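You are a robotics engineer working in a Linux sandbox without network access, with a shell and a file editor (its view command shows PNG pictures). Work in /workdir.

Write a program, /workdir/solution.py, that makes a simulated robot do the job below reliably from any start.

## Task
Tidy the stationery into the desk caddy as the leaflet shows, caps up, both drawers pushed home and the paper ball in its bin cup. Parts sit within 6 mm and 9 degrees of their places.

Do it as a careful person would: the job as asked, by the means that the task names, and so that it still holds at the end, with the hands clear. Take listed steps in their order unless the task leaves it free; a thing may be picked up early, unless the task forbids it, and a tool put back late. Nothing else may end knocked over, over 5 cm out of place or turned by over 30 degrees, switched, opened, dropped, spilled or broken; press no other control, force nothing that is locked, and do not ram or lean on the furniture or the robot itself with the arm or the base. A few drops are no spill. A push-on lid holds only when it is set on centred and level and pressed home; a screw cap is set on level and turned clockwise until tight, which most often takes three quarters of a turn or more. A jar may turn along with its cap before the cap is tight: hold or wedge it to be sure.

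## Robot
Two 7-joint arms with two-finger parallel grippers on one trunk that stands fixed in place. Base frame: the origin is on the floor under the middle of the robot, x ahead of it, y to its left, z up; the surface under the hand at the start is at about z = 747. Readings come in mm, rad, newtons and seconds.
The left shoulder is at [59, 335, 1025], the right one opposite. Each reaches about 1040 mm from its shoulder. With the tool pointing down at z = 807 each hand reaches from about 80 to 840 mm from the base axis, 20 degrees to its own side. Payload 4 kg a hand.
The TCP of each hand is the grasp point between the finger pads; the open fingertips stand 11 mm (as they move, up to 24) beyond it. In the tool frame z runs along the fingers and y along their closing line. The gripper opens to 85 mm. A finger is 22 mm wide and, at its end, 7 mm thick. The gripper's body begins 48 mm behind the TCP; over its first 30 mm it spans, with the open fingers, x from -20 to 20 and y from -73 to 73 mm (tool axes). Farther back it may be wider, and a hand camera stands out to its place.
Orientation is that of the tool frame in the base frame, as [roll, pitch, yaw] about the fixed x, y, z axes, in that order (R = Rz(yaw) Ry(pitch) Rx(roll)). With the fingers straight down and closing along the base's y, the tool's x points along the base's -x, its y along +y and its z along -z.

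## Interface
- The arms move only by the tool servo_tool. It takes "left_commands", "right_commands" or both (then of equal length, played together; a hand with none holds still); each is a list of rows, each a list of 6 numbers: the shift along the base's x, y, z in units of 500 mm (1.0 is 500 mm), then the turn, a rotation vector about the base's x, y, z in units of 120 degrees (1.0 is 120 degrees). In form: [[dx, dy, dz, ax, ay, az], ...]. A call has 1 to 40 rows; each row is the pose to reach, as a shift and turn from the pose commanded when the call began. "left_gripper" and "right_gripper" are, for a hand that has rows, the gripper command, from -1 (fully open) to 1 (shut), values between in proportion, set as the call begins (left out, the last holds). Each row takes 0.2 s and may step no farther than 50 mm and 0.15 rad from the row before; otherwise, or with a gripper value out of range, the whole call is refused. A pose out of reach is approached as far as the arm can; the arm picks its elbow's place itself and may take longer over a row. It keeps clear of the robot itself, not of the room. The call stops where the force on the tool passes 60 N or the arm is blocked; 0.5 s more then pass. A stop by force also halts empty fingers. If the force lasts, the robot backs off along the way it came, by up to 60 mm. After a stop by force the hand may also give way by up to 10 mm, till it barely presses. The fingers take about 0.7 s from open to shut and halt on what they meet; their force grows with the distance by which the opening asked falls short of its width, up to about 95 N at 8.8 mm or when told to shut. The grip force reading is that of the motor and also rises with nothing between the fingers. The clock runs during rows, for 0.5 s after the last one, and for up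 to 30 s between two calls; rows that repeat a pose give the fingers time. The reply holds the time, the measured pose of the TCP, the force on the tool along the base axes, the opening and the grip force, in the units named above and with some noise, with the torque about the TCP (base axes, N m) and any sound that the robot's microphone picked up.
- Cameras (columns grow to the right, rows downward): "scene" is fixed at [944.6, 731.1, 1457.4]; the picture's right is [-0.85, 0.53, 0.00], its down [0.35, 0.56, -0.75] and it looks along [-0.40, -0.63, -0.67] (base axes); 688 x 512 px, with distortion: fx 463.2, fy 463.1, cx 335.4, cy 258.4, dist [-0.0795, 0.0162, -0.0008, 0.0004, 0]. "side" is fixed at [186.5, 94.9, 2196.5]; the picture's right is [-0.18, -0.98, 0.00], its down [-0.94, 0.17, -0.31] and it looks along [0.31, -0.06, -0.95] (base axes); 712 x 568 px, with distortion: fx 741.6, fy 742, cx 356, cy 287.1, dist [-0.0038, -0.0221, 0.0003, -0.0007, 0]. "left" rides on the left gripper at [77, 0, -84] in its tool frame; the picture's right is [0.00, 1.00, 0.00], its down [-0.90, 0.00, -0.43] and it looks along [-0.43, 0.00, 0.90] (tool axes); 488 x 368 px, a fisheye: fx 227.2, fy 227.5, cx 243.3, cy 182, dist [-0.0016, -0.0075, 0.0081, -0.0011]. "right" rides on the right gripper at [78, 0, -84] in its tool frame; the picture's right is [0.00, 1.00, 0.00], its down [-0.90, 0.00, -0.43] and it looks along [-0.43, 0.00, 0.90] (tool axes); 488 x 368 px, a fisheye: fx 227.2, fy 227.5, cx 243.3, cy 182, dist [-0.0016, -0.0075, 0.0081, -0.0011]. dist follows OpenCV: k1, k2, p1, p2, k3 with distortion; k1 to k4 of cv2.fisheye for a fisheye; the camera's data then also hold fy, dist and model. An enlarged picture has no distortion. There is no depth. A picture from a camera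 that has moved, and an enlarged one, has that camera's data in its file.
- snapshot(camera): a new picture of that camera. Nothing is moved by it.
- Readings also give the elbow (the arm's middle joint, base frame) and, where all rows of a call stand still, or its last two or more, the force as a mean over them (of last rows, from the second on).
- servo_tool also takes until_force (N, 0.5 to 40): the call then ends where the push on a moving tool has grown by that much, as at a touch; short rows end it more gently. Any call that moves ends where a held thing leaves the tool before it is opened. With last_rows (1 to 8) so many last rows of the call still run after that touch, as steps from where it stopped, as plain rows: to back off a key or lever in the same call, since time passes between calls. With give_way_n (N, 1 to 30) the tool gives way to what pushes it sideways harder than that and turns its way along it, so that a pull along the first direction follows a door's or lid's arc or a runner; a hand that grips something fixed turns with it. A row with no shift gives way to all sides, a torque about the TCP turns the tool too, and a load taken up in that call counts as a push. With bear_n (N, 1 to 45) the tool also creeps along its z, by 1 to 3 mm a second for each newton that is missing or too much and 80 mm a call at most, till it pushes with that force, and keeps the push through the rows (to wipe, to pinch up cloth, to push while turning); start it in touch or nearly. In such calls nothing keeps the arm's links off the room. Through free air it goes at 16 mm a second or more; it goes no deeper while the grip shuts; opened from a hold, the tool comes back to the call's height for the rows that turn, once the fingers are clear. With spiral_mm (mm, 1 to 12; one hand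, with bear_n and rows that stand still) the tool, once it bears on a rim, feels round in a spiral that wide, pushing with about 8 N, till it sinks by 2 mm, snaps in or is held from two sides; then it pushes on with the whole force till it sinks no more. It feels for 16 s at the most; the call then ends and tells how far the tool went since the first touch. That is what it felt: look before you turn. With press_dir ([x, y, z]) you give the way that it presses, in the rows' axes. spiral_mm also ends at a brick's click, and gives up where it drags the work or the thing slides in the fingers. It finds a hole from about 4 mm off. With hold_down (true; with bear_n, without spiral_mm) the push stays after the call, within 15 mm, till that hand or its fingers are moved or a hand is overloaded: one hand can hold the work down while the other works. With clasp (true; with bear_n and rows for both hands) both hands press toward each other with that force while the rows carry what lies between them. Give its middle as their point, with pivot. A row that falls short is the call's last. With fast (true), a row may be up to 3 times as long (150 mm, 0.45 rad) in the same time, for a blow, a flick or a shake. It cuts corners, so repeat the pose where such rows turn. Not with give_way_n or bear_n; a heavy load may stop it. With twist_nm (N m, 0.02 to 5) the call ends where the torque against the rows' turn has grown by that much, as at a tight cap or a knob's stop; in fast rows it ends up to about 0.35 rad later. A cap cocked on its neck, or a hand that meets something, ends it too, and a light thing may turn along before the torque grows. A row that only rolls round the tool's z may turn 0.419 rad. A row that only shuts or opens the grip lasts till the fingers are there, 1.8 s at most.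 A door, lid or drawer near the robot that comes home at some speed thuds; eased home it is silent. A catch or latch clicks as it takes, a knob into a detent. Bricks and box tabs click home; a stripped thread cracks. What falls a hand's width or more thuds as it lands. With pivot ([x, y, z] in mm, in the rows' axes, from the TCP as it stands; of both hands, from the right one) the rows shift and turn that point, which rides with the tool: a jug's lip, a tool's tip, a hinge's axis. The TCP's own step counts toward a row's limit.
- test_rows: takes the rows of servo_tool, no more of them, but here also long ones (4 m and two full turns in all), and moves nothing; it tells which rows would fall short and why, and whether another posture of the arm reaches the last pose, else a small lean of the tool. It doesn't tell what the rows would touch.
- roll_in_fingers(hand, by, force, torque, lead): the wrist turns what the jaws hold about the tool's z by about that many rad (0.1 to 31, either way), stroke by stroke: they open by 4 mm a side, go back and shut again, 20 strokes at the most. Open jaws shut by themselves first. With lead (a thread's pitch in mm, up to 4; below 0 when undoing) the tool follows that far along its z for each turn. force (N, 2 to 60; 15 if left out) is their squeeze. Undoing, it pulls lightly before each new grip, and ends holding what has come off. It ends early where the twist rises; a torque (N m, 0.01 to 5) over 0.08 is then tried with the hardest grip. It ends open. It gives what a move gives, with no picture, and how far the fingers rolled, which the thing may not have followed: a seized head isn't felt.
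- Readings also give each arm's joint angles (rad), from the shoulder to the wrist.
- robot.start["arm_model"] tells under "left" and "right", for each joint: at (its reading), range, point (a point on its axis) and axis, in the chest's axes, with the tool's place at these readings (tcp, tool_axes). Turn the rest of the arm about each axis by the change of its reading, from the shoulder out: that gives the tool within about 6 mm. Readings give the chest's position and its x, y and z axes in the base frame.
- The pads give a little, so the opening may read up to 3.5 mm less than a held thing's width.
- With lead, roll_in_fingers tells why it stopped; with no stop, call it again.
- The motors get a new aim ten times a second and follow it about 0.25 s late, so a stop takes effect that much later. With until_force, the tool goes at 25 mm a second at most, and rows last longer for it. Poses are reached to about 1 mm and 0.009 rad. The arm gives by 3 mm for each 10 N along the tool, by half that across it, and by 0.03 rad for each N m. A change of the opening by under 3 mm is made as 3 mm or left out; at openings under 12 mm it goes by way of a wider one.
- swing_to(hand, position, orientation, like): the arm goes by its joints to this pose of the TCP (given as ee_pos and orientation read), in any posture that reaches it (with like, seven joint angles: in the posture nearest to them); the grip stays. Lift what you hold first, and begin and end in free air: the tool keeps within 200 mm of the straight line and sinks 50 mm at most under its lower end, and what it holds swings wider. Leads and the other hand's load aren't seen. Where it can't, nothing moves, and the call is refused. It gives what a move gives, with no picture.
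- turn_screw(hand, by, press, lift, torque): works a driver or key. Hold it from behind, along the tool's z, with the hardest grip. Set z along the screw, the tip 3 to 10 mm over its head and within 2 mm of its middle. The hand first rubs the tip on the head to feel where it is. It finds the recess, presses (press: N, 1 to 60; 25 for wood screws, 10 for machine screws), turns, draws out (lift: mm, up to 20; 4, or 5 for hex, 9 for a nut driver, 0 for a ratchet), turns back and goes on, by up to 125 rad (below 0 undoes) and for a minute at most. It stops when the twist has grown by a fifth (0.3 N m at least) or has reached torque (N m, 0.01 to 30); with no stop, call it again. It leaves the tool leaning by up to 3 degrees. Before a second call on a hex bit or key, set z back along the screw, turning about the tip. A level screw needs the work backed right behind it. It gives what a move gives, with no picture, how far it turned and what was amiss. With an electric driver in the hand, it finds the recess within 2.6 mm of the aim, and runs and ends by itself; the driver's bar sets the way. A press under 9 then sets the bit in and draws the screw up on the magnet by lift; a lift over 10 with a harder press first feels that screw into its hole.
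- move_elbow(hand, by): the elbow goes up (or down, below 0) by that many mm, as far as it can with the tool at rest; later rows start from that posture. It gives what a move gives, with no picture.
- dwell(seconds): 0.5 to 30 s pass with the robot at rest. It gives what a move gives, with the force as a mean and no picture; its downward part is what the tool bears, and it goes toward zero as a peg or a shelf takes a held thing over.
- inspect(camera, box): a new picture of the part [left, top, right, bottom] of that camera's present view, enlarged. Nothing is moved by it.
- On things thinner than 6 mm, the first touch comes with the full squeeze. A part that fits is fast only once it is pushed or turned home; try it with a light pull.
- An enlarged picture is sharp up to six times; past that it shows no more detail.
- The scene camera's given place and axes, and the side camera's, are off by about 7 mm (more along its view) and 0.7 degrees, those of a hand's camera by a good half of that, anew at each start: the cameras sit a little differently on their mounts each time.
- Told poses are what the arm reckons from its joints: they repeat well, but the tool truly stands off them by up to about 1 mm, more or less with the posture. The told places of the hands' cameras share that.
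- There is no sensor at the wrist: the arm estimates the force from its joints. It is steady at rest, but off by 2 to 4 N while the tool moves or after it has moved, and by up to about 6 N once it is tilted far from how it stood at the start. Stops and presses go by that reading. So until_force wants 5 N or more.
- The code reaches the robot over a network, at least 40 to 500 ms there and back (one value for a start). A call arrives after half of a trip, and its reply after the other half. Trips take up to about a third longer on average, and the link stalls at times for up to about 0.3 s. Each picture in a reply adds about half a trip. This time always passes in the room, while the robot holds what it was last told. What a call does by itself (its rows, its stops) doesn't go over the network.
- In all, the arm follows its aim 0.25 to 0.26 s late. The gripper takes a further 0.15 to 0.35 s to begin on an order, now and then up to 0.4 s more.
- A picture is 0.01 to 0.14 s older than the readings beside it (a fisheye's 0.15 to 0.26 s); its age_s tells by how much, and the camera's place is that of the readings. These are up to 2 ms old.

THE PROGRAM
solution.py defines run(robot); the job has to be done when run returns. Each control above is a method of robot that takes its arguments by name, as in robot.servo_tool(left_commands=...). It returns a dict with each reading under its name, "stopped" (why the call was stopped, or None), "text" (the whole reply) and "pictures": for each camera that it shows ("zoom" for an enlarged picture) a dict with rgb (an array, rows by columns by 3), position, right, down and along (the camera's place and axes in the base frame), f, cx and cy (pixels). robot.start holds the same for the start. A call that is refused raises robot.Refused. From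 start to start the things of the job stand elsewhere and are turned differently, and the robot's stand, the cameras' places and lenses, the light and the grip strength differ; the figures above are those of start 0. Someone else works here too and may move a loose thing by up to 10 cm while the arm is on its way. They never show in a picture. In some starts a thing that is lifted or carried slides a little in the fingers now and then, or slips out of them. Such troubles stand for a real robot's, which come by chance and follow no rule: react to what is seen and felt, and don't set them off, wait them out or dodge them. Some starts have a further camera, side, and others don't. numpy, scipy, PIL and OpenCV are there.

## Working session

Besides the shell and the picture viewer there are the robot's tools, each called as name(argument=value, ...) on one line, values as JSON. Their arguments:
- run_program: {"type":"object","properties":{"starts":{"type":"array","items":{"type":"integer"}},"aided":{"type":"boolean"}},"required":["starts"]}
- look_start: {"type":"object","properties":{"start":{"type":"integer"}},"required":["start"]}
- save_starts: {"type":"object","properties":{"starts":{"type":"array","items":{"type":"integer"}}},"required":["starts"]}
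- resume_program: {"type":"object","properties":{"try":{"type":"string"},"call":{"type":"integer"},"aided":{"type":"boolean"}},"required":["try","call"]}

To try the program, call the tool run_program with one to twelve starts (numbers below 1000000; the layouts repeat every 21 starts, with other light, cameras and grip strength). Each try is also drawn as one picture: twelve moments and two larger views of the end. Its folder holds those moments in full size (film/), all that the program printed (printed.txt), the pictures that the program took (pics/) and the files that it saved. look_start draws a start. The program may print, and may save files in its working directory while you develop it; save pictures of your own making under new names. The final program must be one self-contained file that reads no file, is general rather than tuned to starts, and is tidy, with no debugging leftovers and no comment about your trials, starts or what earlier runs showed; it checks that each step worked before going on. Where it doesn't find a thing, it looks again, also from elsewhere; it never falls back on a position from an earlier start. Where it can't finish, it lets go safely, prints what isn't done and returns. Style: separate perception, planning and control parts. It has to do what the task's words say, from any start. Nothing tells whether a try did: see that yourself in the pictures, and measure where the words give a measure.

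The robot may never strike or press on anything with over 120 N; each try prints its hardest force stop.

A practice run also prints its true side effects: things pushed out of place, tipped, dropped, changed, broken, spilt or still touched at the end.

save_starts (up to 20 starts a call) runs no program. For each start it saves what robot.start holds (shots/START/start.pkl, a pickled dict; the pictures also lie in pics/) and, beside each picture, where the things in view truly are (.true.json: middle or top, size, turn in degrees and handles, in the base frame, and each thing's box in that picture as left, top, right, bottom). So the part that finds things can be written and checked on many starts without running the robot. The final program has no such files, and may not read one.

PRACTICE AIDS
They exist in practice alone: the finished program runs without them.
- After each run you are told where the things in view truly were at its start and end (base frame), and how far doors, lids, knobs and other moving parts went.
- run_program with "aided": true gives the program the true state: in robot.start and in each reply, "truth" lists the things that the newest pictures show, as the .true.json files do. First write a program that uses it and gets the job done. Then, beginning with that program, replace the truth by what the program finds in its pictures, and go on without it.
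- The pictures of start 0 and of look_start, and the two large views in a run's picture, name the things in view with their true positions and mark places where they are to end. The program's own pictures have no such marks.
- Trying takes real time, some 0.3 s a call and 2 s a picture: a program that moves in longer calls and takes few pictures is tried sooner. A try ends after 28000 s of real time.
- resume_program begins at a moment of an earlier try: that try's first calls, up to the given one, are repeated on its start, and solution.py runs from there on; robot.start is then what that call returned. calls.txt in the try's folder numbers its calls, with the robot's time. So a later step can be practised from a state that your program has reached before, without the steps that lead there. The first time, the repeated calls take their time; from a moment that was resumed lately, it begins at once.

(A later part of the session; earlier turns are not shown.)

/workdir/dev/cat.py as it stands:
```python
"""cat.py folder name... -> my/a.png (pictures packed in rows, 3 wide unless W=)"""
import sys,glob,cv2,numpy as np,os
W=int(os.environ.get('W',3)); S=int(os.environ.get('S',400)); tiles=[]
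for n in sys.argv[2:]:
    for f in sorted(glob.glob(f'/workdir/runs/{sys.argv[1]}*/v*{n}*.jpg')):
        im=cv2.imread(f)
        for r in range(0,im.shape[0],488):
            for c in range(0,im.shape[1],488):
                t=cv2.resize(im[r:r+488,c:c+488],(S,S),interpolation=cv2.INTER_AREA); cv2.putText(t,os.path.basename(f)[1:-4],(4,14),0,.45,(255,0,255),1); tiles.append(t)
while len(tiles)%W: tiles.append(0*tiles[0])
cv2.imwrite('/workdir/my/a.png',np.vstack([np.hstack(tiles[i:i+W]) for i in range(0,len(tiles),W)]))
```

```bash
cd /workdir && cat src/30_fit.py src/32_search.py
```

```text
# ======================================================================================
# Perception
# ======================================================================================

# Hue (degrees), saturation and brightness of each colour against the desk's white, with soft limits.
COLOURS = {"green": ((112, 160), (0.33, 1), (0.15, 9)), "teal": ((162, 208), (0.35, 1), (0.15, 9)),
           "blue": ((220, 255), (0.33, 1), (0.15, 9)), "pink": ((-48, 0), (0.22, 0.55), (0.3, 9)),
           "red": ((-22, 15), (0.42, 1), (0.15, 9)), "red hinge": ((-22, 15), (0.42, 1), (0.3, 9)),
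           "orange": ((10, 36), (0.5, 1), (0.3, 9)), "yellow": ((41, 70), (0.38, 1), (0.25, 9)),
           "beige": ((24, 62), (0.13, 0.38), (0.3, 9)), "dark": (None, (-1, 0.33), (-1, 0.58)),
           "pale": (None, (-1, 0.16), (0.55, 9)), "grey": (None, (-1, 0.18), (0.36, 9)),
           "crumpled": (None, (-1, 0.18), (0.5, 9)),
           "band": (None, (-1, 0.36), (-1, 0.48)), "steel": (None, (-1, 0.42), (-1, 0.6))}


def within(values, limits, softness):
    return np.clip(np.minimum(values - limits[0], limits[1] - values) / softness + 0.5, 0, 1)


def told_pose(reading, side):
    return frame(Rotation.from_euler("xyz", reading[side + "_orientation"]).as_matrix(), reading[side + "_ee_pos"])


def camera_pose(picture):
    axes = np.array([picture[axis] for axis in ("right", "down", "along")]).T
    return frame(Rotation.from_matrix(axes).as_matrix(), picture["position"])


class Camera(Unknown):
    """A hand camera: its pose is the error of its mount, in the tool's axes."""

    white = np.full(3, 128, np.float32)


class View:
    """An enlarged picture of a hand camera. The mount's error and the arm's correct its told pose."""

    def __init__(self, picture, tool, camera, balls, distance):
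        self.image = cv2.GaussianBlur(picture["rgb"].astype(np.float32), (0, 0), 0.7)
        self.size = np.array(self.image.shape[1::-1])
        self.focal, self.centre = picture["f"], np.array([picture["cx"], picture["cy"]])
        self.told = camera_pose(picture)
        self.tool, self.camera, self.balls = tool, camera, balls
        self.error = Unknown()
        grey = self.image.mean(-1)
        self.grain = max(0.15, 1.5 * np.median(np.abs(grey[:, 2:] - grey[:, :-2])))
        self.shrink = min(1.0, 1.1 * distance / self.focal)
        self._likeness = {}

    @property
    def pose(self):
        axes = self.tool[:3, :3]
        pose = frame(axes @ self.camera.pose[:3, :3] @ axes.T @ self.told[:3, :3],
                     self.told[:3, 3] + axes @ self.camera.pose[:3, 3])
        return frame(self.error.pose[:3, :3] @ pose[:3, :3], pose[:3, 3] + self.error.pose[:3, 3])

    @property
    def eye(self):
        return self.pose[:3, 3]

    def project(self, points):
        """Pixels and depths of points (..., 3)."""
        pose = self.pose
        local = (points - pose[:3, 3]) @ pose[:3, :3]
        depth = np.maximum(local[..., 2], 1e-3)
        return self.centre + self.focal * local[..., :2] / depth[..., None], depth

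    def rays(self, pixels):
        return unit(np.c_[(pixels - self.centre) / self.focal, np.ones(len(pixels))]) @ self.pose[:3, :3].T

    def inside(self, pixels, border=3):
        u, v = pixels[..., 0], pixels[..., 1]
        return (u > border) & (v > border) & (u < self.size[0] - 1 - border) & (v < self.size[1] - 1 - border)

    def sample(self, pixels):
        """The picture's colours at pixels (n, m, 2)."""
        return cv2.remap(self.image, pixels.astype(np.float32), None, cv2.INTER_LINEAR, borderMode=cv2.BORDER_REPLICATE)

    def shows(self, points, solids):
        """Which points lie in the picture with neither the robot nor one of the solids before them."""
        seen = self.inside(self.project(points)[0])
        seen[seen] = ~balls_hide(self.balls, points[seen], self.eye)
        seen[seen] = ~solids.hides(points[seen], self.eye)
        return seen

    @cached_property
    def small(self):
        """The picture at about a pixel to the millimetre, with the desk's white as 1."""
        small = cv2.resize(self.image, None, fx=self.shrink, fy=self.shrink, interpolation=cv2.INTER_AREA)
        small /= self.camera.white
        return small / np.clip(np.percentile(small.mean(-1), 75), 0.75, 1.4)

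    @cached_property
    def slopes(self):
        """How clearly an edge runs through each small pixel, and the direction of its normal."""
        level = np.log(self.small + 0.15)
        dx, dy = cv2.Sobel(level, -1, 1, 0) / 8, cv2.Sobel(level, -1, 0, 1) / 8
        xx, yy, xy = np.mean(dx * dx, -1), np.mean(dy * dy, -1), np.mean(dx * dy, -1)
        steep = np.sqrt(xx + yy)
        steep -= cv2.blur(cv2.erode(steep, np.ones((7, 7))), (5, 5))
        return np.clip((steep - 1.5 * np.median(steep)) / 0.022, 0, 1), 0.5 * np.arctan2(2 * xy, xx - yy)

    @cached_property
    def edges(self):
        """For each of eight directions of a normal, how near an edge lies to each small pixel (0 to 255)."""
        clear, normal = self.slopes
        maps = []
        for direction in np.arange(8) * np.pi / 8:
            along = cv2.blur(clear * np.clip(np.cos(2 * (normal - direction)), 0, 1) ** 2, (3, 3))
            spread = cv2.GaussianBlur(cv2.dilate(along, np.ones((3, 3))), (0, 0), 1.6)
            maps.append(np.clip(400 * (spread - 0.5 * cv2.blur(spread, (17, 17))), 0, 255).astype(np.uint8))
        return np.array(maps)

    def likeness(self, colour):
        """How like that colour each small pixel is (0 to 255)."""
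        if colour not in self._likeness:
            hue, saturation, value = cv2.split(cv2.cvtColor(self.small, cv2.COLOR_RGB2HSV))
            hues, saturations, values = COLOURS[colour]
            like = within(saturation, saturations, 0.08) * within(value, values, 0.14)
            if hues:
                like *= within((hue - np.mean(hues) + 180) % 360 - 180 + np.mean(hues), hues, 10)
            if colour == "crumpled":
                like *= within(cv2.blur(self.slopes[0], (7, 7)), (0.2, 9), 0.3)
            self._likeness[colour] = (255 * like).astype(np.uint8)
        return self._likeness[colour]

    def read(self, maps, points, *layer):
        """The share that a small map holds where points appear, and which of them are in the picture."""
        pixels = self.project(points)[0]
        small = ((pixels + 0.5) * self.shrink).clip(0, np.array(maps.shape[:-3:-1]) - 1).astype(int)
        seen = self.inside(pixels)
        return maps[(*layer, small[..., 1], small[..., 0])] * seen / 255, seen


def balls_hide(balls, points, eye):
    """Which points have one of the balls (x, y, z, radius) between themselves and the eye."""
    balls = balls[np.linalg.norm(balls[:, :3] - eye, axis=1) > balls[:, 3] + 12]
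    way, centres = points - eye, balls[:, :3] - eye
    length = np.linalg.norm(way, axis=1, keepdims=True)
    ahead = way / length @ centres.T
    at = np.clip(ahead, 0, length)
    return (np.sum(centres ** 2, 1) - 2 * at * ahead + at ** 2 < (balls[:, 3] + 1.0) ** 2).any(1)


def outline(edges, eye):
    """Where edge points show from an eye (..., 1, 3) in their own frame, and how much each counts."""
    points, along, first, second, radius = edges[:, :3], edges[:, 3:6], edges[:, 6:9], edges[:, 9:12], edges[:, 12:]
    distance = np.linalg.norm(eye - points, axis=-1, keepdims=True)
    sight = (eye - points) / distance
    a, b = np.sum(first * sight, -1, keepdims=True), np.sum(second * sight, -1, keepdims=True)
    all_round, crease = ~first.any(-1, keepdims=True), a * b > 0
    out = np.where(crease, first + second, np.abs(b) * first + np.abs(a) * second)
    out = unit(np.where(all_round, unit(np.cross(along, sight)) + radius / distance * sight, out))
    weight = np.where(crease, np.clip(1 - radius / 1.2, 0, 1), 1.0) * (all_round | (np.maximum(a, b) > 0.12))
    return points + radius * out, weight[..., 0] * (np.abs(np.sum(along * sight, -1)) < 0.96)


class Match:
    """The picture's edges found beside a thing's edge points in one view, up to `reach` pixels off."""

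    PEAKS = 3

    def __init__(self, thing, view, others, reach):
        self.thing, self.view = thing, view
        points, weight = outline(thing.shape.edges, apply(inverse(thing.pose), [view.eye]) / thing.scale)
        world = apply(thing.pose, points * thing.scale)
        lifted = world + 0.8 * unit(view.eye - world)
        keep = weight > 0
        self.facing = weight.sum()
        keep[keep] = view.shows(lifted[keep], others + thing.screen(-0.9))
        self.points, self.weight = points[keep], weight[keep]
        self.pixels, depth = view.project(world[keep])
        self.fineness = view.focal / depth
        ahead = world[keep] + thing.shape.edges[keep, 3:6] @ thing.pose[:3, :3].T
        tangent = unit(view.project(ahead)[0] - self.pixels)
        self.normal = tangent[:, ::-1] * [1, -1]
        self.offsets, self.strength = np.zeros((2, len(depth), self.PEAKS))
        if len(depth):
            self._search(tangent, int(np.ceil(reach)) + 2)

    def _search(self, tangent, reach):
        line = self.pixels[:, None] + np.arange(-reach - 1, reach + 2)[:, None] * self.normal[:, None]
        profile = sum(self.view.sample(line + side * tangent[:, None]) for side in (-3, -1, 1, 3)) / 4
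        slope = np.sqrt(np.mean((profile[:, 2:] - profile[:, :-2]) ** 2, -1))
        before, here, after = slope[:, :-2], slope[:, 1:-1], slope[:, 2:]
        ground = ndimage.minimum_filter1d(slope, 9)[:, 1:-1]
        height = np.where((here > before) & (here >= after), here - 0.5 * ground, 0)
        place = np.arange(1 - reach, reach) + 0.5 * (after - before) / np.maximum(2 * here - before - after, 1e-6)
        level = height ** 2 / (height ** 2 + (2.5 * self.view.grain + 1) ** 2)
        level *= (height / np.maximum(height.max(1, keepdims=True), 1e-6)) ** 0.3
        best = np.argsort(-level * np.exp(-0.7 * (place / reach).clip(-1, 1) ** 2), 1)[:, :self.PEAKS]
        self.strength = np.take_along_axis(level, best, 1)
        self.offsets = np.take_along_axis(place, best, 1) * (self.strength > 0)

    def pull(self, width):
        """World points, how far in pixels each should move along its normal, and with what weight."""
        world = apply(self.thing.pose, self.points * self.thing.scale)
        moved = np.sum((self.view.project(world)[0] - self.pixels) * self.normal, 1)
        miss = self.offsets - moved[:, None]
        belief = self.strength * np.exp(-0.5 * (miss / width) ** 2)
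        total = belief.sum(1)
        return world, np.sum(belief * miss, 1) / (total + 1e-9), self.weight * total / (total + 0.25)

    def effects(self, world):
        """For each unknown, how many pixels the points move along their normals as it changes."""
        view, pose = self.view, self.view.pose
        local = (world - pose[:3, 3]) @ pose[:3, :3]
        inward = -np.sum(self.normal * local[:, :2], 1) / local[:, 2]
        gradient = np.c_[self.normal, inward] @ pose[:3, :3].T * (view.focal / local[:, 2:])
        lever = world - self.thing.pose[:3, 3]
        spin, none = np.cross(world - pose[:3, 3], gradient), np.zeros(len(world))
        yield self.thing, np.c_[gradient, np.cross(lever, gradient), np.sum(lever * gradient, 1)]
        yield view.error, -np.c_[gradient, spin, none]
        yield view.camera, -np.c_[gradient @ view.tool[:3, :3], spin @ view.tool[:3, :3], none]

    def support(self):
        """The weight of the edge points that lie on an edge of the picture, and of all of them."""
        width = np.maximum(1.0, self.thing.shape.slack * self.fineness)[:, None]
        near = self.strength * np.exp(-0.5 * (self.offsets / width) ** 2)
        return np.array([np.sum(self.weight * near.max(1, initial=0)), self.weight.sum()])


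def doubt(shift=0.0, tilt=0.0, scale=0.0, axes=np.eye(3)):
    """Likely changes of an unknown: mm along and degrees about the given axes, and a share of its size."""
    matrix = np.zeros((7, 7))
    matrix[:3, :3], matrix[3:6, 3:6], matrix[6, 6] = axes * shift, axes * np.radians(tilt), scale
    return matrix[:, matrix.any(0)]


def fresh_errors(views, shift=0.4, tilt=0.04):
    """Forgets what fits have made of the arm's error in each view, and gives the doubts about it."""
    for view in views:
        view.error = Unknown()
    return {view.error: doubt(shift, tilt) for view in views}


def matches(things, views, others, reach):
    """Each thing matched in each view that shows it, with how many pixels an edge may be off."""
    for thing in things:
        blockers = sum((other.solids(1.0) for other in things if other is not thing), others)
        for view in views:
            fineness = view.focal / max(view.project(thing.middle)[1], 60)
            width = max(0.7, fineness * max(0.5 * reach, thing.shape.slack / 2))
            match = Match(thing, view, blockers, min(2.5 * width, 60))
            if len(match.points) > 3:
                yield match, width


def fit(things, views, doubts, others, reaches=(4, 2, 1, 0.5)):
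    """Moves the unknowns in `doubts` until the things' edges lie on those in the views.

    Edges are sought within each of `reaches` (mm) in turn; `others` are the solids that may hide them.
    """
    columns, count = {}, 0
    for unknown, likely in doubts.items():
        columns[unknown] = slice(count, count + likely.shape[1])
        count += likely.shape[1]
    change = np.zeros(count)
    for reach in reaches:
        found = list(matches(things, views, others, reach))
        for _ in range(4):
            normal, target = np.eye(count), -change
            for match, width in found:
                world, miss, weight = match.pull(width)
                rows = np.zeros((len(world), count))
                for unknown, block in match.effects(world):
                    if unknown in doubts:
                        rows[:, columns[unknown]] = block @ doubts[unknown]
                weight = weight / (0.5 + width ** 2 + (0.4 * match.fineness) ** 2)
                normal += rows.T @ (rows * weight[:, None])
                target = target + rows.T @ (weight * miss)
            step = np.linalg.solve(normal, target)
            change += step
            for unknown, likely in doubts.items():
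                move = likely @ step[columns[unknown]]
                unknown.pose, unknown.scale = nudged(unknown.pose, move[:6]), unknown.scale * (1 + move[6])


def support(thing, views, others):
    """The share of a thing's edges that the views bear out."""
    found, sought = sum((match.support() for match, _ in matches([thing], views, others, 1.2)), np.array([0.0, 4.0]))
    return found / sought


def grade(thing, views, others):
    """How well the views bear out both the edges and the colours of a thing (0 to 1)."""
    points = apply(thing.pose, thing.shape.patches[:, :3] * thing.scale)
    normals = thing.shape.patches[:, 3:] @ thing.pose[:3, :3].T
    tally = {colour: np.zeros(2) for colour in thing.shape.colours}
    for view in views:
        seen = np.sum(normals * unit(view.eye - points), 1) > 0.25
        seen[seen] = view.shows((points + 0.6 * normals)[seen], others + thing.screen(-0.3))
        for colour in tally:
            like, _ = view.read(view.likeness(colour), points[seen & (thing.shape.colours == colour)])
            tally[colour] += like.sum(), len(like)
    like, count = np.array(list(tally.values())).T
    trust = count / (count + 2) / np.where(count < 0.3 * count.max(), 2, 1)
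    colours = np.sum(trust * like / np.maximum(count, 1)) / max(trust.sum(), 0.3)
    return support(thing, views, others) * (0.3 + 0.7 * colours)
def agreement(thing, poses, shifts, views):
    """Roughly how well the views agree with the thing at each of the poses moved by each of the shifts."""
    shape, scale = thing.shape, thing.scale
    edges = shape.edges[::len(shape.edges) // 130 + 1]
    sums = np.zeros((4, len(poses), len(shifts)))
    for view in views:
        eyes = apply(inverse(poses), [view.eye - shifts.mean(0)]) / scale
        points, weight = outline(edges, eyes)
        order = np.argsort(-weight, 1)[:, :np.count_nonzero(weight, 1).max()]
        points, weight = np.take_along_axis(points, order[..., None], 1), np.take_along_axis(weight, order, 1)
        world = apply(poses, points * scale)
        middle = world + shifts.mean(0)
        ahead = edges[order, 3:6] @ np.swapaxes(poses[:, :3, :3], 1, 2)
        tangent = view.project(middle + ahead)[0] - view.project(middle)[0]
        direction = np.rint(np.arctan2(tangent[..., 0], -tangent[..., 1]) * 8 / np.pi).astype(int) % 8
        near, seen = view.read(view.edges, world[:, None] + shifts[:, None], direction[:, None])
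        sums[:2] += np.sum(near * weight[:, None], -1), np.sum(seen * weight[:, None], -1) + 0.1 * weight.sum(1)[:, None]
        for colour in set(shape.colours):
            patches = shape.patches[shape.colours == colour]
            patches = patches[::len(patches) // 40 + 1]
            facing = np.sum(patches[:, 3:] * unit(eyes - patches[:, :3]), -1)[:, None] > 0.25
            like, seen = view.read(view.likeness(colour), apply(poses, patches[:, :3] * scale)[:, None] + shifts[:, None])
            sums[2:] += np.sum(like * facing, -1), np.sum(seen * facing, -1)
    return sums[0] / (sums[1] + 1) * sums[2] / (sums[3] + 1)


def promising(thing, spots, views, others):
    """Which of the spots have the thing's colour and some edges about them in the views that show them."""
    names, counts = np.unique(thing.shape.colours, return_counts=True)
    votes, voters = np.zeros((2, len(spots)))
    across = int(np.ptp(thing.shape.solids.bounds(), axis=0).min() * 0.5) + 12
    for view in views:
        like = cv2.blur(cv2.dilate(view.likeness(names[counts.argmax()]), np.ones((9, 9))), (across, across))
        busy = cv2.blur(view.slopes[0], (across + 16, across + 16))
        sign, seen = view.read(np.uint8(255) * ((like > 50) & (busy > 0.05)), spots)
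        seen[seen] = view.shows(spots[seen], others)
        votes += sign * seen
        voters += seen
    return votes > 0.6 * voters


def sightings(thing, views, others, low, high, level, ups):
    """The likeliest poses, best first, for the thing resting on a level top between two corners."""
    step = 4.0 + thing.radius / 50
    scored = []
    for up in ups:
        upright = abs(up[2]) > 0.9
        count = 1 if upright and thing.kind.turns == ROUND else int(np.clip(1.2 * thing.radius, 36, 90))
        poses = thing.resting(up, np.arange(count) * 2 * np.pi / count)
        height = thing.shape.solids.placed(poses[0], thing.scale).bounds()[1][2]
        lift = EZ * min(0.6 * height, 50)
        spots = grid(np.arange(low[0], high[0], step), np.arange(low[1], high[1], step), [level])
        spots = spots[promising(thing, spots + lift, views, others)]
        keys = spots[:, :2] // (12 * step)
        for key in np.unique(keys, axis=0):
            shifts = spots[np.all(keys == key, 1)]
            scores = agreement(thing, poses, shifts, best_views(shifts.mean(0) + lift, views, others))
            scored += peaks(scores, poses, shifts)
    return distinct(thing, best_first(scored))


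def best_first(scored):
    return sorted(scored, key=lambda entry: -entry[0])


def peaks(scores, poses, shifts):
    """Score and pose for the best shift of each pose, and for the best pose at each of the better shifts."""
    pairs = {*enumerate(scores.argmax(1)), *((scores[:, j].argmax(), j) for j in np.argsort(-scores.max(0))[:30])}
    return [(scores[i, j], shifted(poses[i], shifts[j])) for i, j in sorted(pairs)]


def slips(thing, tool, views):
    """The likeliest poses, best first, for a held thing that has slid or turned between the pads."""
    spins = frame(turn(EY, np.radians(np.arange(-90, 91, 5))))
    poses = tool @ spins @ inverse(tool) @ thing.pose
    shifts = grid(np.arange(-28, 29, 4), [0], np.arange(-28, 29, 4)) @ tool[:3, :3].T
    return distinct(thing, best_first(peaks(agreement(thing, poses, shifts, views), poses, shifts)), (6, 8), 4)


def shoves(thing, views):
    """The likeliest poses, best first, for a resting thing that has shifted or turned a little."""
    poses = frame(turn(EZ, np.radians(np.arange(-20, 21, 5))), thing.middle) @ shifted(thing.pose, -thing.middle)
    shifts = grid(np.arange(-24, 25, 3), np.arange(-24, 25, 3), [0])
    return distinct(thing, best_first(peaks(agreement(thing, poses, shifts, views), poses, shifts)), (6, 8), 3)


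def best_views(point, views, others, count=3):
    """The views that show a point nearest to their middle."""
    showing = [view for view in views if view.shows(point[None], others)[0]]
    return sorted(showing, key=lambda view: np.abs(view.project(point)[0] - view.size / 2).max())[:count]


def likeness_gap(thing, first, second):
    """How far two poses of a thing are apart (mm, degrees), turns that look alike aside."""
    middle = [thing.shape.centre * thing.scale]
    distance = np.linalg.norm(apply(first, middle) - apply(second, middle))
    if thing.kind.turns == ROUND:
        return distance, np.degrees(np.arccos(np.clip(first[:3, 2] @ second[:3, 2], -1, 1)))
    return distance, min(gap(first @ twin, second)[1] for twin in thing.kind.twins)


def distinct(thing, ranked, apart=(14, 25), count=6):
    """The best of the scored poses that differ from one another by so many mm or degrees."""
    kept = []
    for score, pose in ranked[:400]:
        if score < 0.5 * ranked[0][0] or len(kept) == count:
            break
        if all(np.any(np.greater(likeness_gap(thing, pose, other), apart)) for other in kept):
            kept.append(pose)
    return kept


def common_points(views):
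    """Points in the room that two neighbouring views both show."""
    sift, points = cv2.SIFT_create(1500, contrastThreshold=0.02), []
    marks = [sift.detectAndCompute(view.image.mean(-1).astype(np.uint8), None) for view in views]
    for (a, (spots_a, codes_a)), (b, (spots_b, codes_b)) in itertools.combinations(zip(views, marks), 2):
        base = b.eye - a.eye
        if not 60 < np.linalg.norm(base) < 260 or min(len(spots_a), len(spots_b)) < 8:
            continue
        pairs = [m for m, n in cv2.BFMatcher().knnMatch(codes_a, codes_b, 2) if m.distance < 0.8 * n.distance]
        first = a.rays(np.reshape([spots_a[m.queryIdx].pt for m in pairs], (-1, 2)))
        second = b.rays(np.reshape([spots_b[m.trainIdx].pt for m in pairs], (-1, 2)))
        across = np.cross(first, second)
        reach = np.sum(np.cross(base, second) * across, 1) / (np.sum(across ** 2, 1) + 1e-9)
        met = (np.abs(unit(across) @ base) < 6) & (reach > 120) & (reach < 900)
        points += list((a.eye + reach[:, None] * first)[met])
    return np.reshape(points, (-1, 3))


def find_leaflet(views, level):
    """The leaflet's leaning board, with the stand behind it, as a solid; None if no such board shows."""
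    points = common_points(views)
    points = points[(points[:, 2] > level + 15) & (points[:, 2] < level + 330)]
    board, rng = points[:0], np.random.default_rng(0)
    for _ in range(600 if len(points) > 12 else 0):
        a, b, c = points[rng.choice(len(points), 3, replace=False)]
        normal = unit(np.cross(b - a, c - a))
        on = points[np.abs((points - a) @ normal) < 5]
        if 0.2 < abs(normal[2]) < 0.85 and len(on) > len(board):
            board = on
    if len(board) < 25:
        return None
    centre = board.mean(0)
    normal = np.linalg.svd(board - centre, full_matrices=False)[2][2]
    normal *= np.sign(normal[2])
    along = unit(np.cross(EZ, normal))
    up = np.cross(normal, along)
    places = np.sort((board - centre) @ along)
    run = max(np.split(places, np.flatnonzero(np.diff(places) > 60) + 1), key=len)
    margin = max(30, (430 - np.ptp(run)) / 1.5)
    foot, top = (level + np.array([0, 295]) - centre[2]) / up[2]
    slab = block((run[0] - margin, foot - 10, -180), (run[-1] + margin, top, 4))
    return slab.placed(frame(np.c_[along, up, normal], centre))
```

```bash
cd /workdir && grep -E 'tiles|examine' runs/017_start66/log.txt | head -32 | cut -c1-140; ls runs/017_start66/v01*; W=5 S=330 python3 dev/cat.py 017_start79 0208 0198 0233
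```

```text
  90    172 tiles punch 0.8 | err [ 1.36  0.5  -1.75] dyaw 0 tilt 0
  90    172 tiles stapler 0.81 | err [ 0.19  0.49 -1.41] dyaw -0 tilt 0
  90    172 tiles memo block 0.8 | err [ 0.31 -0.85 -1.38] dyaw 0 tilt 0
  90    172 tiles staple box 0.78 | err [ 1.   -0.2  -0.55] dyaw -179 tilt 0
  90    172 tiles paste stick 0.68 | err [ 1.51 -0.75 -1.28] dyaw -58 tilt 0
  90    172 tiles green marker 0.33 | err [10.79 -2.46 -1.22] dyaw -180 tilt 90
  90    172 tiles orange marker 0.36 | err [-5.27  2.2  -2.33] dyaw -0 tilt 90
  90    172 tiles black drawer 0.57 | err [ 1.48 -0.66 -2.75] dyaw -0 tilt 0
  90    172 tiles tape 0.73 | err [ 1.83  0.55 -2.66] dyaw -66 tilt 0
  90    172 tiles grey drawer 0.8 | err [ 1.09  0.41 -1.14] dyaw 0 tilt 0
  90    172 tiles correction fluid 0.52 | err [ 2.38  0.46 -1.73] dyaw 56 tilt 0
  90    172 tiles paper ball 0.47 | err [ 70.17 388.96   0.29] dyaw 129 tilt 0
  97    215 examine green marker False [(0.59), (0.41), (0.41), (0.28), (0.24), (0.2)] | err [ 1.19 -0.91 -1.79] dyaw -180 tilt 90
 102    224 examine orange marker False [(0.7), (0.45), (0.41), (0.38), (0.32), (0.26)] | err [ 0.62  0.31 -1.89] dyaw 180 tilt 90
 112    244 examine black drawer False [(0.57), (0.46), (0.46), (0.44), (0.32), (0.3)] | err [ 0.57 -0.43 -1.17] dyaw -0 tilt 0
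 114    244 examine correction fluid False [(0.0)] | err [ 2.38  0.46 -1.73] dyaw 56 tilt 0
 116    244 examine correction fluid False [(0.0)] | err [ 2.38  0.46 -1.73] dyaw 56 tilt 0
 118    244 examine correction fluid False [(0.0), (0.0), (0.0), (0.0), (0.0), (0.0)] | err [ 32.11 414.36 -25.48] dyaw 52 tilt 0
 120    244 examine correction fluid False [(0.0), (0.0), (0.0), (0.0), (0.0), (0.0)] | err [ 30.48 432.38 -25.6 ] dyaw 49 tilt 0
 125    270 examine correction fluid False [(0.23), (0.23), (0.21), (0.2), (0.18), (0.16)] | err [-85.66   1.42  23.98] dyaw 40 tilt 0
 127    270 examine correction fluid False [(0.15)] | err [ 48.71 197.06  -0.86] dyaw 55 tilt 0
 129    270 examine correction fluid False [(0.22), (0.18), (0.17), (0.16), (0.14), (0.13)] | err [-89.55 -29.68  24.35] dyaw 41 tilt 0
 139    294 examine paper ball False [(0.28)] | err [ 69.55 390.11  -0.73] dyaw 129 tilt 0
 144    304 examine paper ball False [(0.27)] | err [ 69.78 390.49  -1.44] dyaw 131 tilt 0
 151    320 examine paper ball False [(0.25)] | err [ 68.68 389.31   0.27] dyaw 124 tilt 0
 153    320 examine paper ball False [(0.24)] | err [388.78 679.1   -0.26] dyaw 130 tilt 0
 166    352 examine paper ball False [(0.14)] | err [142.76  78.21  43.42] dyaw 131 tilt 0
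 176    372 examine paper ball False [(0.19)] | err [137.56 100.39  42.65] dyaw 132 tilt 0
 186    391 examine paper ball False [(0.16)] | err [138.47  94.87  52.15] dyaw 132 tilt 0
 190    395 examine grey drawer False [(0.66), (0.63), (0.63), (0.6), (0.5), (0.38)] | err [ 0.27 -0.51 -1.64] dyaw 0 tilt 0
 194    404 examine grey drawer False [(0.63), (0.6), (0.6), (0.56), (0.4), (0.4)] | err [ 0.23  0.16 -1.25] dyaw 0 tilt 0
 197    410 examine grey drawer False [(0.6), (0.58), (0.58), (0.58), (0.39), (0.38)] | err [ 0.2   0.25 -1.08] dyaw 0 tilt 0
runs/017_start66/v0102_examine.jpg
runs/017_start66/v0112_examine.jpg
runs/017_start66/v0114_examine.jpg
runs/017_start66/v0116_examine.jpg
runs/017_start66/v0118_examine.jpg
runs/017_start66/v0120_examine.jpg
runs/017_start66/v0125_examine.jpg
runs/017_start66/v0127_examine.jpg
runs/017_start66/v0129_examine.jpg
runs/017_start66/v0144_examine.jpg
runs/017_start66/v0151_examine.jpg
runs/017_start66/v0153_examine.jpg
runs/017_start66/v0166_examine.jpg
runs/017_start66/v0176_examine.jpg
runs/017_start66/v0186_examine.jpg
runs/017_start66/v0197_examine.jpg
runs/017_start66/v0198_glance.jpg
runs/017_start66/v0199_glance.jpg
```

View /workdir/my/a.png

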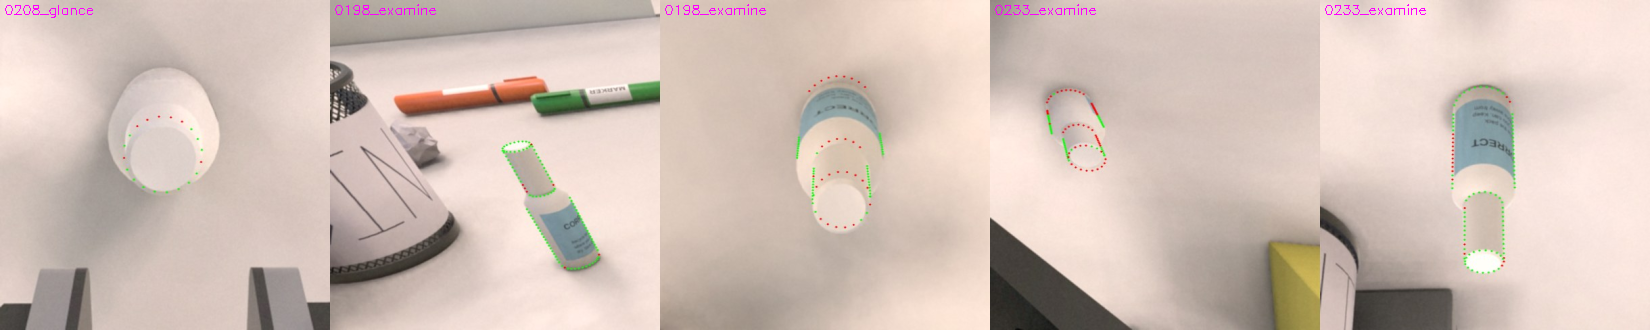

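```bash
cd /workdir && cat src/20_shape.py; grep -n "def viewpoints" -A48 src/46_route.py; awk '$1>=108 && $1<=116' runs/017_start66/log.txt | cut -c1-160; W=6 S=300 python3 dev/cat.py 017_start66 0114 0144 0153
```

```text
# ======================================================================================
# The caddy and its parts (mm, at nominal size; the whole kit shares one measured scale)
# ======================================================================================

class Shape:
    """A thing as solids, with points along its edges and coloured patches on its faces.

    An edge point holds its place, the edge's direction, the normals of the two faces that meet
    there and the radius that rounds it. The outline of a round thing has no face normals.
    """

    def __init__(self, spacing=3.0, slack=0.45):
        self.spacing, self.slack = spacing, slack
        self.solids = Solids()
        self.edges = np.zeros((0, 13))
        self.patches = np.zeros((0, 6))
        self.colours = np.zeros(0, str)

    @cached_property
    def centre(self):
        return np.mean(self.solids.bounds(), 0)

    @cached_property
    def bulk(self):
        """The solids that the fingers meet."""
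        return self.solids

    @cached_property
    def screen(self):
        """The solids that may hide its own edges."""
        return self.solids

    @cached_property
    def skin(self):
        """Points spread over the bulk, to tell what the thing would touch."""
        low, high = self.bulk.bounds()
        points = grid(*(np.linspace(a, b, 2 * int((b - a) / 22) + 3) for a, b in zip(low, high)))
        return points[np.abs(self.bulk.clearance(as_balls(points)) + 1) < 3]

    def _edge(self, points, along, first, second, radius):
        columns = np.broadcast_arrays(points, along, first, second)
        self.edges = np.r_[self.edges, np.c_[np.hstack(columns), np.full(len(points), radius)]]

    def _spread(self, length, spacing=None):
        count = max(2, int(round(length / (spacing or self.spacing))))
        return (np.arange(count)[:, None] + 0.5) / count

    def _patch(self, points, normals, colour):
        if colour:
            self.patches = np.r_[self.patches, np.hstack(np.broadcast_arrays(points, normals))]
            self.colours = np.r_[self.colours, [colour] * len(points)]

    def line(self, start, end, first, second, radius=0.0):
        way = np.subtract(end, start)
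        self._edge(start + self._spread(np.linalg.norm(way)) * way, unit(way), first, second, radius)

    def ring(self, centre, radius, face, side, fillet=0.0):
        """A circle round the z axis between a flat face (+1 up, -1 down, 0 none) and a wall (+1 outer, -1 inner)."""
        angle = 2 * np.pi * self._spread(max(2 * np.pi * radius, 20 * self.spacing))
        out = np.cos(angle) * EX + np.sin(angle) * EY
        self._edge(np.array(centre) + radius * out, np.cross(EZ, out),
                   face * EZ if face else side * out, side * out if side else face * EZ, fillet)

    def rim(self, low, high, face, side=-1):
        """A rectangle on the face with that normal, round an opening (side -1) or a raised field (side +1)."""
        low, high = np.array(low, float), np.array(high, float)
        u, v = np.flatnonzero(face == 0)
        for along, across in ((u, v), (v, u)):
            for sign, level in ((-1, low), (1, high)):
                start, end = low.copy(), high.copy()
                start[across] = end[across] = level[across]
                self.line(start, end, face, side * sign * np.eye(3)[across])

    def field(self, low, high, face, colour):
        """Coloured patches over a rectangle."""
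        size = np.subtract(high, low)
        steps = [self._spread(length, 2.5 * self.spacing)[:, 0] if length else [0] for length in size]
        self._patch(low + grid(*steps) * size, face, colour)

    def sleeve(self, centre, radius, bottom, top, colour):
        """Coloured patches round a cylinder."""
        angle = 2 * np.pi * self._spread(2 * np.pi * radius, 2 * self.spacing)
        out = np.cos(angle) * EX + np.sin(angle) * EY
        for z in bottom + self._spread(top - bottom, 2.5 * self.spacing)[:, 0] * (top - bottom):
            self._patch(np.r_[centre, z] + radius * out, out, colour)

    def solid(self, low, high, round_=False):
        self.solids += block(low, high, round_)

    def post(self, centre, radius, bottom, top):
        self.solid(np.r_[np.subtract(centre, radius), bottom], np.r_[np.add(centre, radius), top], True)

    def disc(self, centre, radius, face, colour):
        """Coloured patches on a circle that faces up (+1) or down (-1)."""
        angle = 2 * np.pi * self._spread(10, 1)
        self._patch(centre + radius * (np.cos(angle) * EX + np.sin(angle) * EY), face * EZ, colour)

    def sphere(self, centre, radius, colour):
        self.post(centre[:2], radius, centre[2] - radius, centre[2] + radius)
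        self.screen = Solids()
        height = 2 * self._spread(60, 1) - 1
        angle = 2.4 * np.arange(60)[:, None]
        out = np.sqrt(1 - height ** 2) * (np.cos(angle) * EX + np.sin(angle) * EY) + height * EZ
        self._edge(centre + 0 * out, out, 0 * EX, 0 * EX, radius)
        self._patch(centre + radius * out, out, colour)

    def box(self, low, high, colour=None, fillet=0.0):
        self.solid(low, high)
        inner = np.array([np.add(low, fillet), np.subtract(high, fillet)], float)
        for along in range(3):
            u, v = (along + 1) % 3, (along + 2) % 3
            for a, b in itertools.product((0, 1), repeat=2):
                ends = inner.copy()
                ends[:, u], ends[:, v] = inner[a, u], inner[b, v]
                self.line(*ends, (2 * a - 1) * np.eye(3)[u], (2 * b - 1) * np.eye(3)[v], fillet)
            for a, level in enumerate((low, high)):
                face = inner.copy()
                face[:, along] = level[along]
                self.field(*face, (2 * a - 1) * np.eye(3)[along], colour)

    def cylinder(self, radius, bottom, top, colour=None, fillet=0.0, centre=(0, 0), ends=(-1, 1)):
        self.post(centre, radius, bottom, top)
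        axis = np.r_[centre, bottom + fillet], np.r_[centre, top - fillet]
        self.line(*axis, 0 * EX, 0 * EX, radius)
        self.line(*axis[::-1], 0 * EX, 0 * EX, radius)
        for face in ends:
            self.ring(axis[face > 0], radius - fillet, face, 1, fillet)
        self.sleeve(centre, radius, bottom, top, colour)
79:def viewpoints(arm, centre, distances):
80-    """Tool poses (eyes, rolls, 4, 4) from which the arm's camera looks at a point, and those eyes."""
81-    azimuth, elevation, distance = grid(np.radians(np.arange(0, 360, 15)), np.radians((15, 28, 42, 57, 72, 85)), distances).T
82-    axes = turn(EZ, azimuth) @ turn(EY, -np.pi / 2 - elevation)
83-    eyes = centre - distance[:, None] * axes[:, :, 2]
84-    axes = axes[:, None] @ turn(EZ, np.radians(np.arange(0, 360, 45))) @ aligning(SIGHT, EZ)
85-    return frame(axes, eyes[:, None] - axes @ arm.camera[:3, 3]), eyes
86-
87-
88-def unlike(views, centre):
89-    """A wish for sights (unit vectors from a point to an eye) that differ from those of earlier views."""
90-    earlier = np.reshape([unit(view.eye - centre) for view in views], (-1, 3))
91-    return lambda sights: 3 * np.clip(1 - np.arccos(np.abs(sights @ earlier.T).clip(0, 1)) / 1.1, 0, 1).max(1, initial=0)
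92-
93-
94-def along_axis(axis, elevation):
95-    """A wish for sights from either end of a level axis, that many degrees above it."""
96-    level = unit(axis * (1, 1, 0))
97-    best = np.cos(np.radians(elevation)) * np.array([level, -level]) + np.sin(np.radians(elevation)) * EZ
98-    return lambda sights: 5 * (1 - np.max(sights @ best.T, 1))
99-
100-
101-def from_above(wish):
102-    return lambda sights: wish(sights) / 2 + 6 * (1 - sights[:, 2])
103-
104-
105-def across_grip(tool, own_sight):
106-    """A wish for the sights that tell most beside the holding hand's own: low, and along the line of the pads."""
107-    return lambda sights: along_axis(tool[:3, 1], 30)(sights) / 2 + 2 * (sights @ unit(own_sight)) ** 2
 108    236    line  r 1 [-0.02  0.16 10.12] [ 516.7 -198.8  914.2] F [1.7, 1.1, -1.9] w 85.3 0.1  
 109    240    swing r [ 405.6 -138.3  971.7] qerr 0.02 perr 0.4 0.0 
 110    243    swing r [ 520.4 -162.2  913.1] qerr 0.01 perr 0.7 0.0 
 112    244 examine black drawer False [(0.57), (0.46), (0.46), (0.44), (0.32), (0.3)] | err [ 0.57 -0.43 -1.17] dyaw -0 tilt 0
 114    244 examine correction fluid False [(0.0)] | err [ 2.38  0.46 -1.73] dyaw 56 tilt 0
 114    244 search  correction fluid [((0.52), ([874., -23., 740.])), ((0.35), ([920., 173., 740.]))] 
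 116    244 examine correction fluid False [(0.0)] | err [ 2.38  0.46 -1.73] dyaw 56 tilt 0
 116    244 search  correction fluid [((0.57), ([906., 427., 753.])), ((0.48), ([906., 445., 752.]))] 
```

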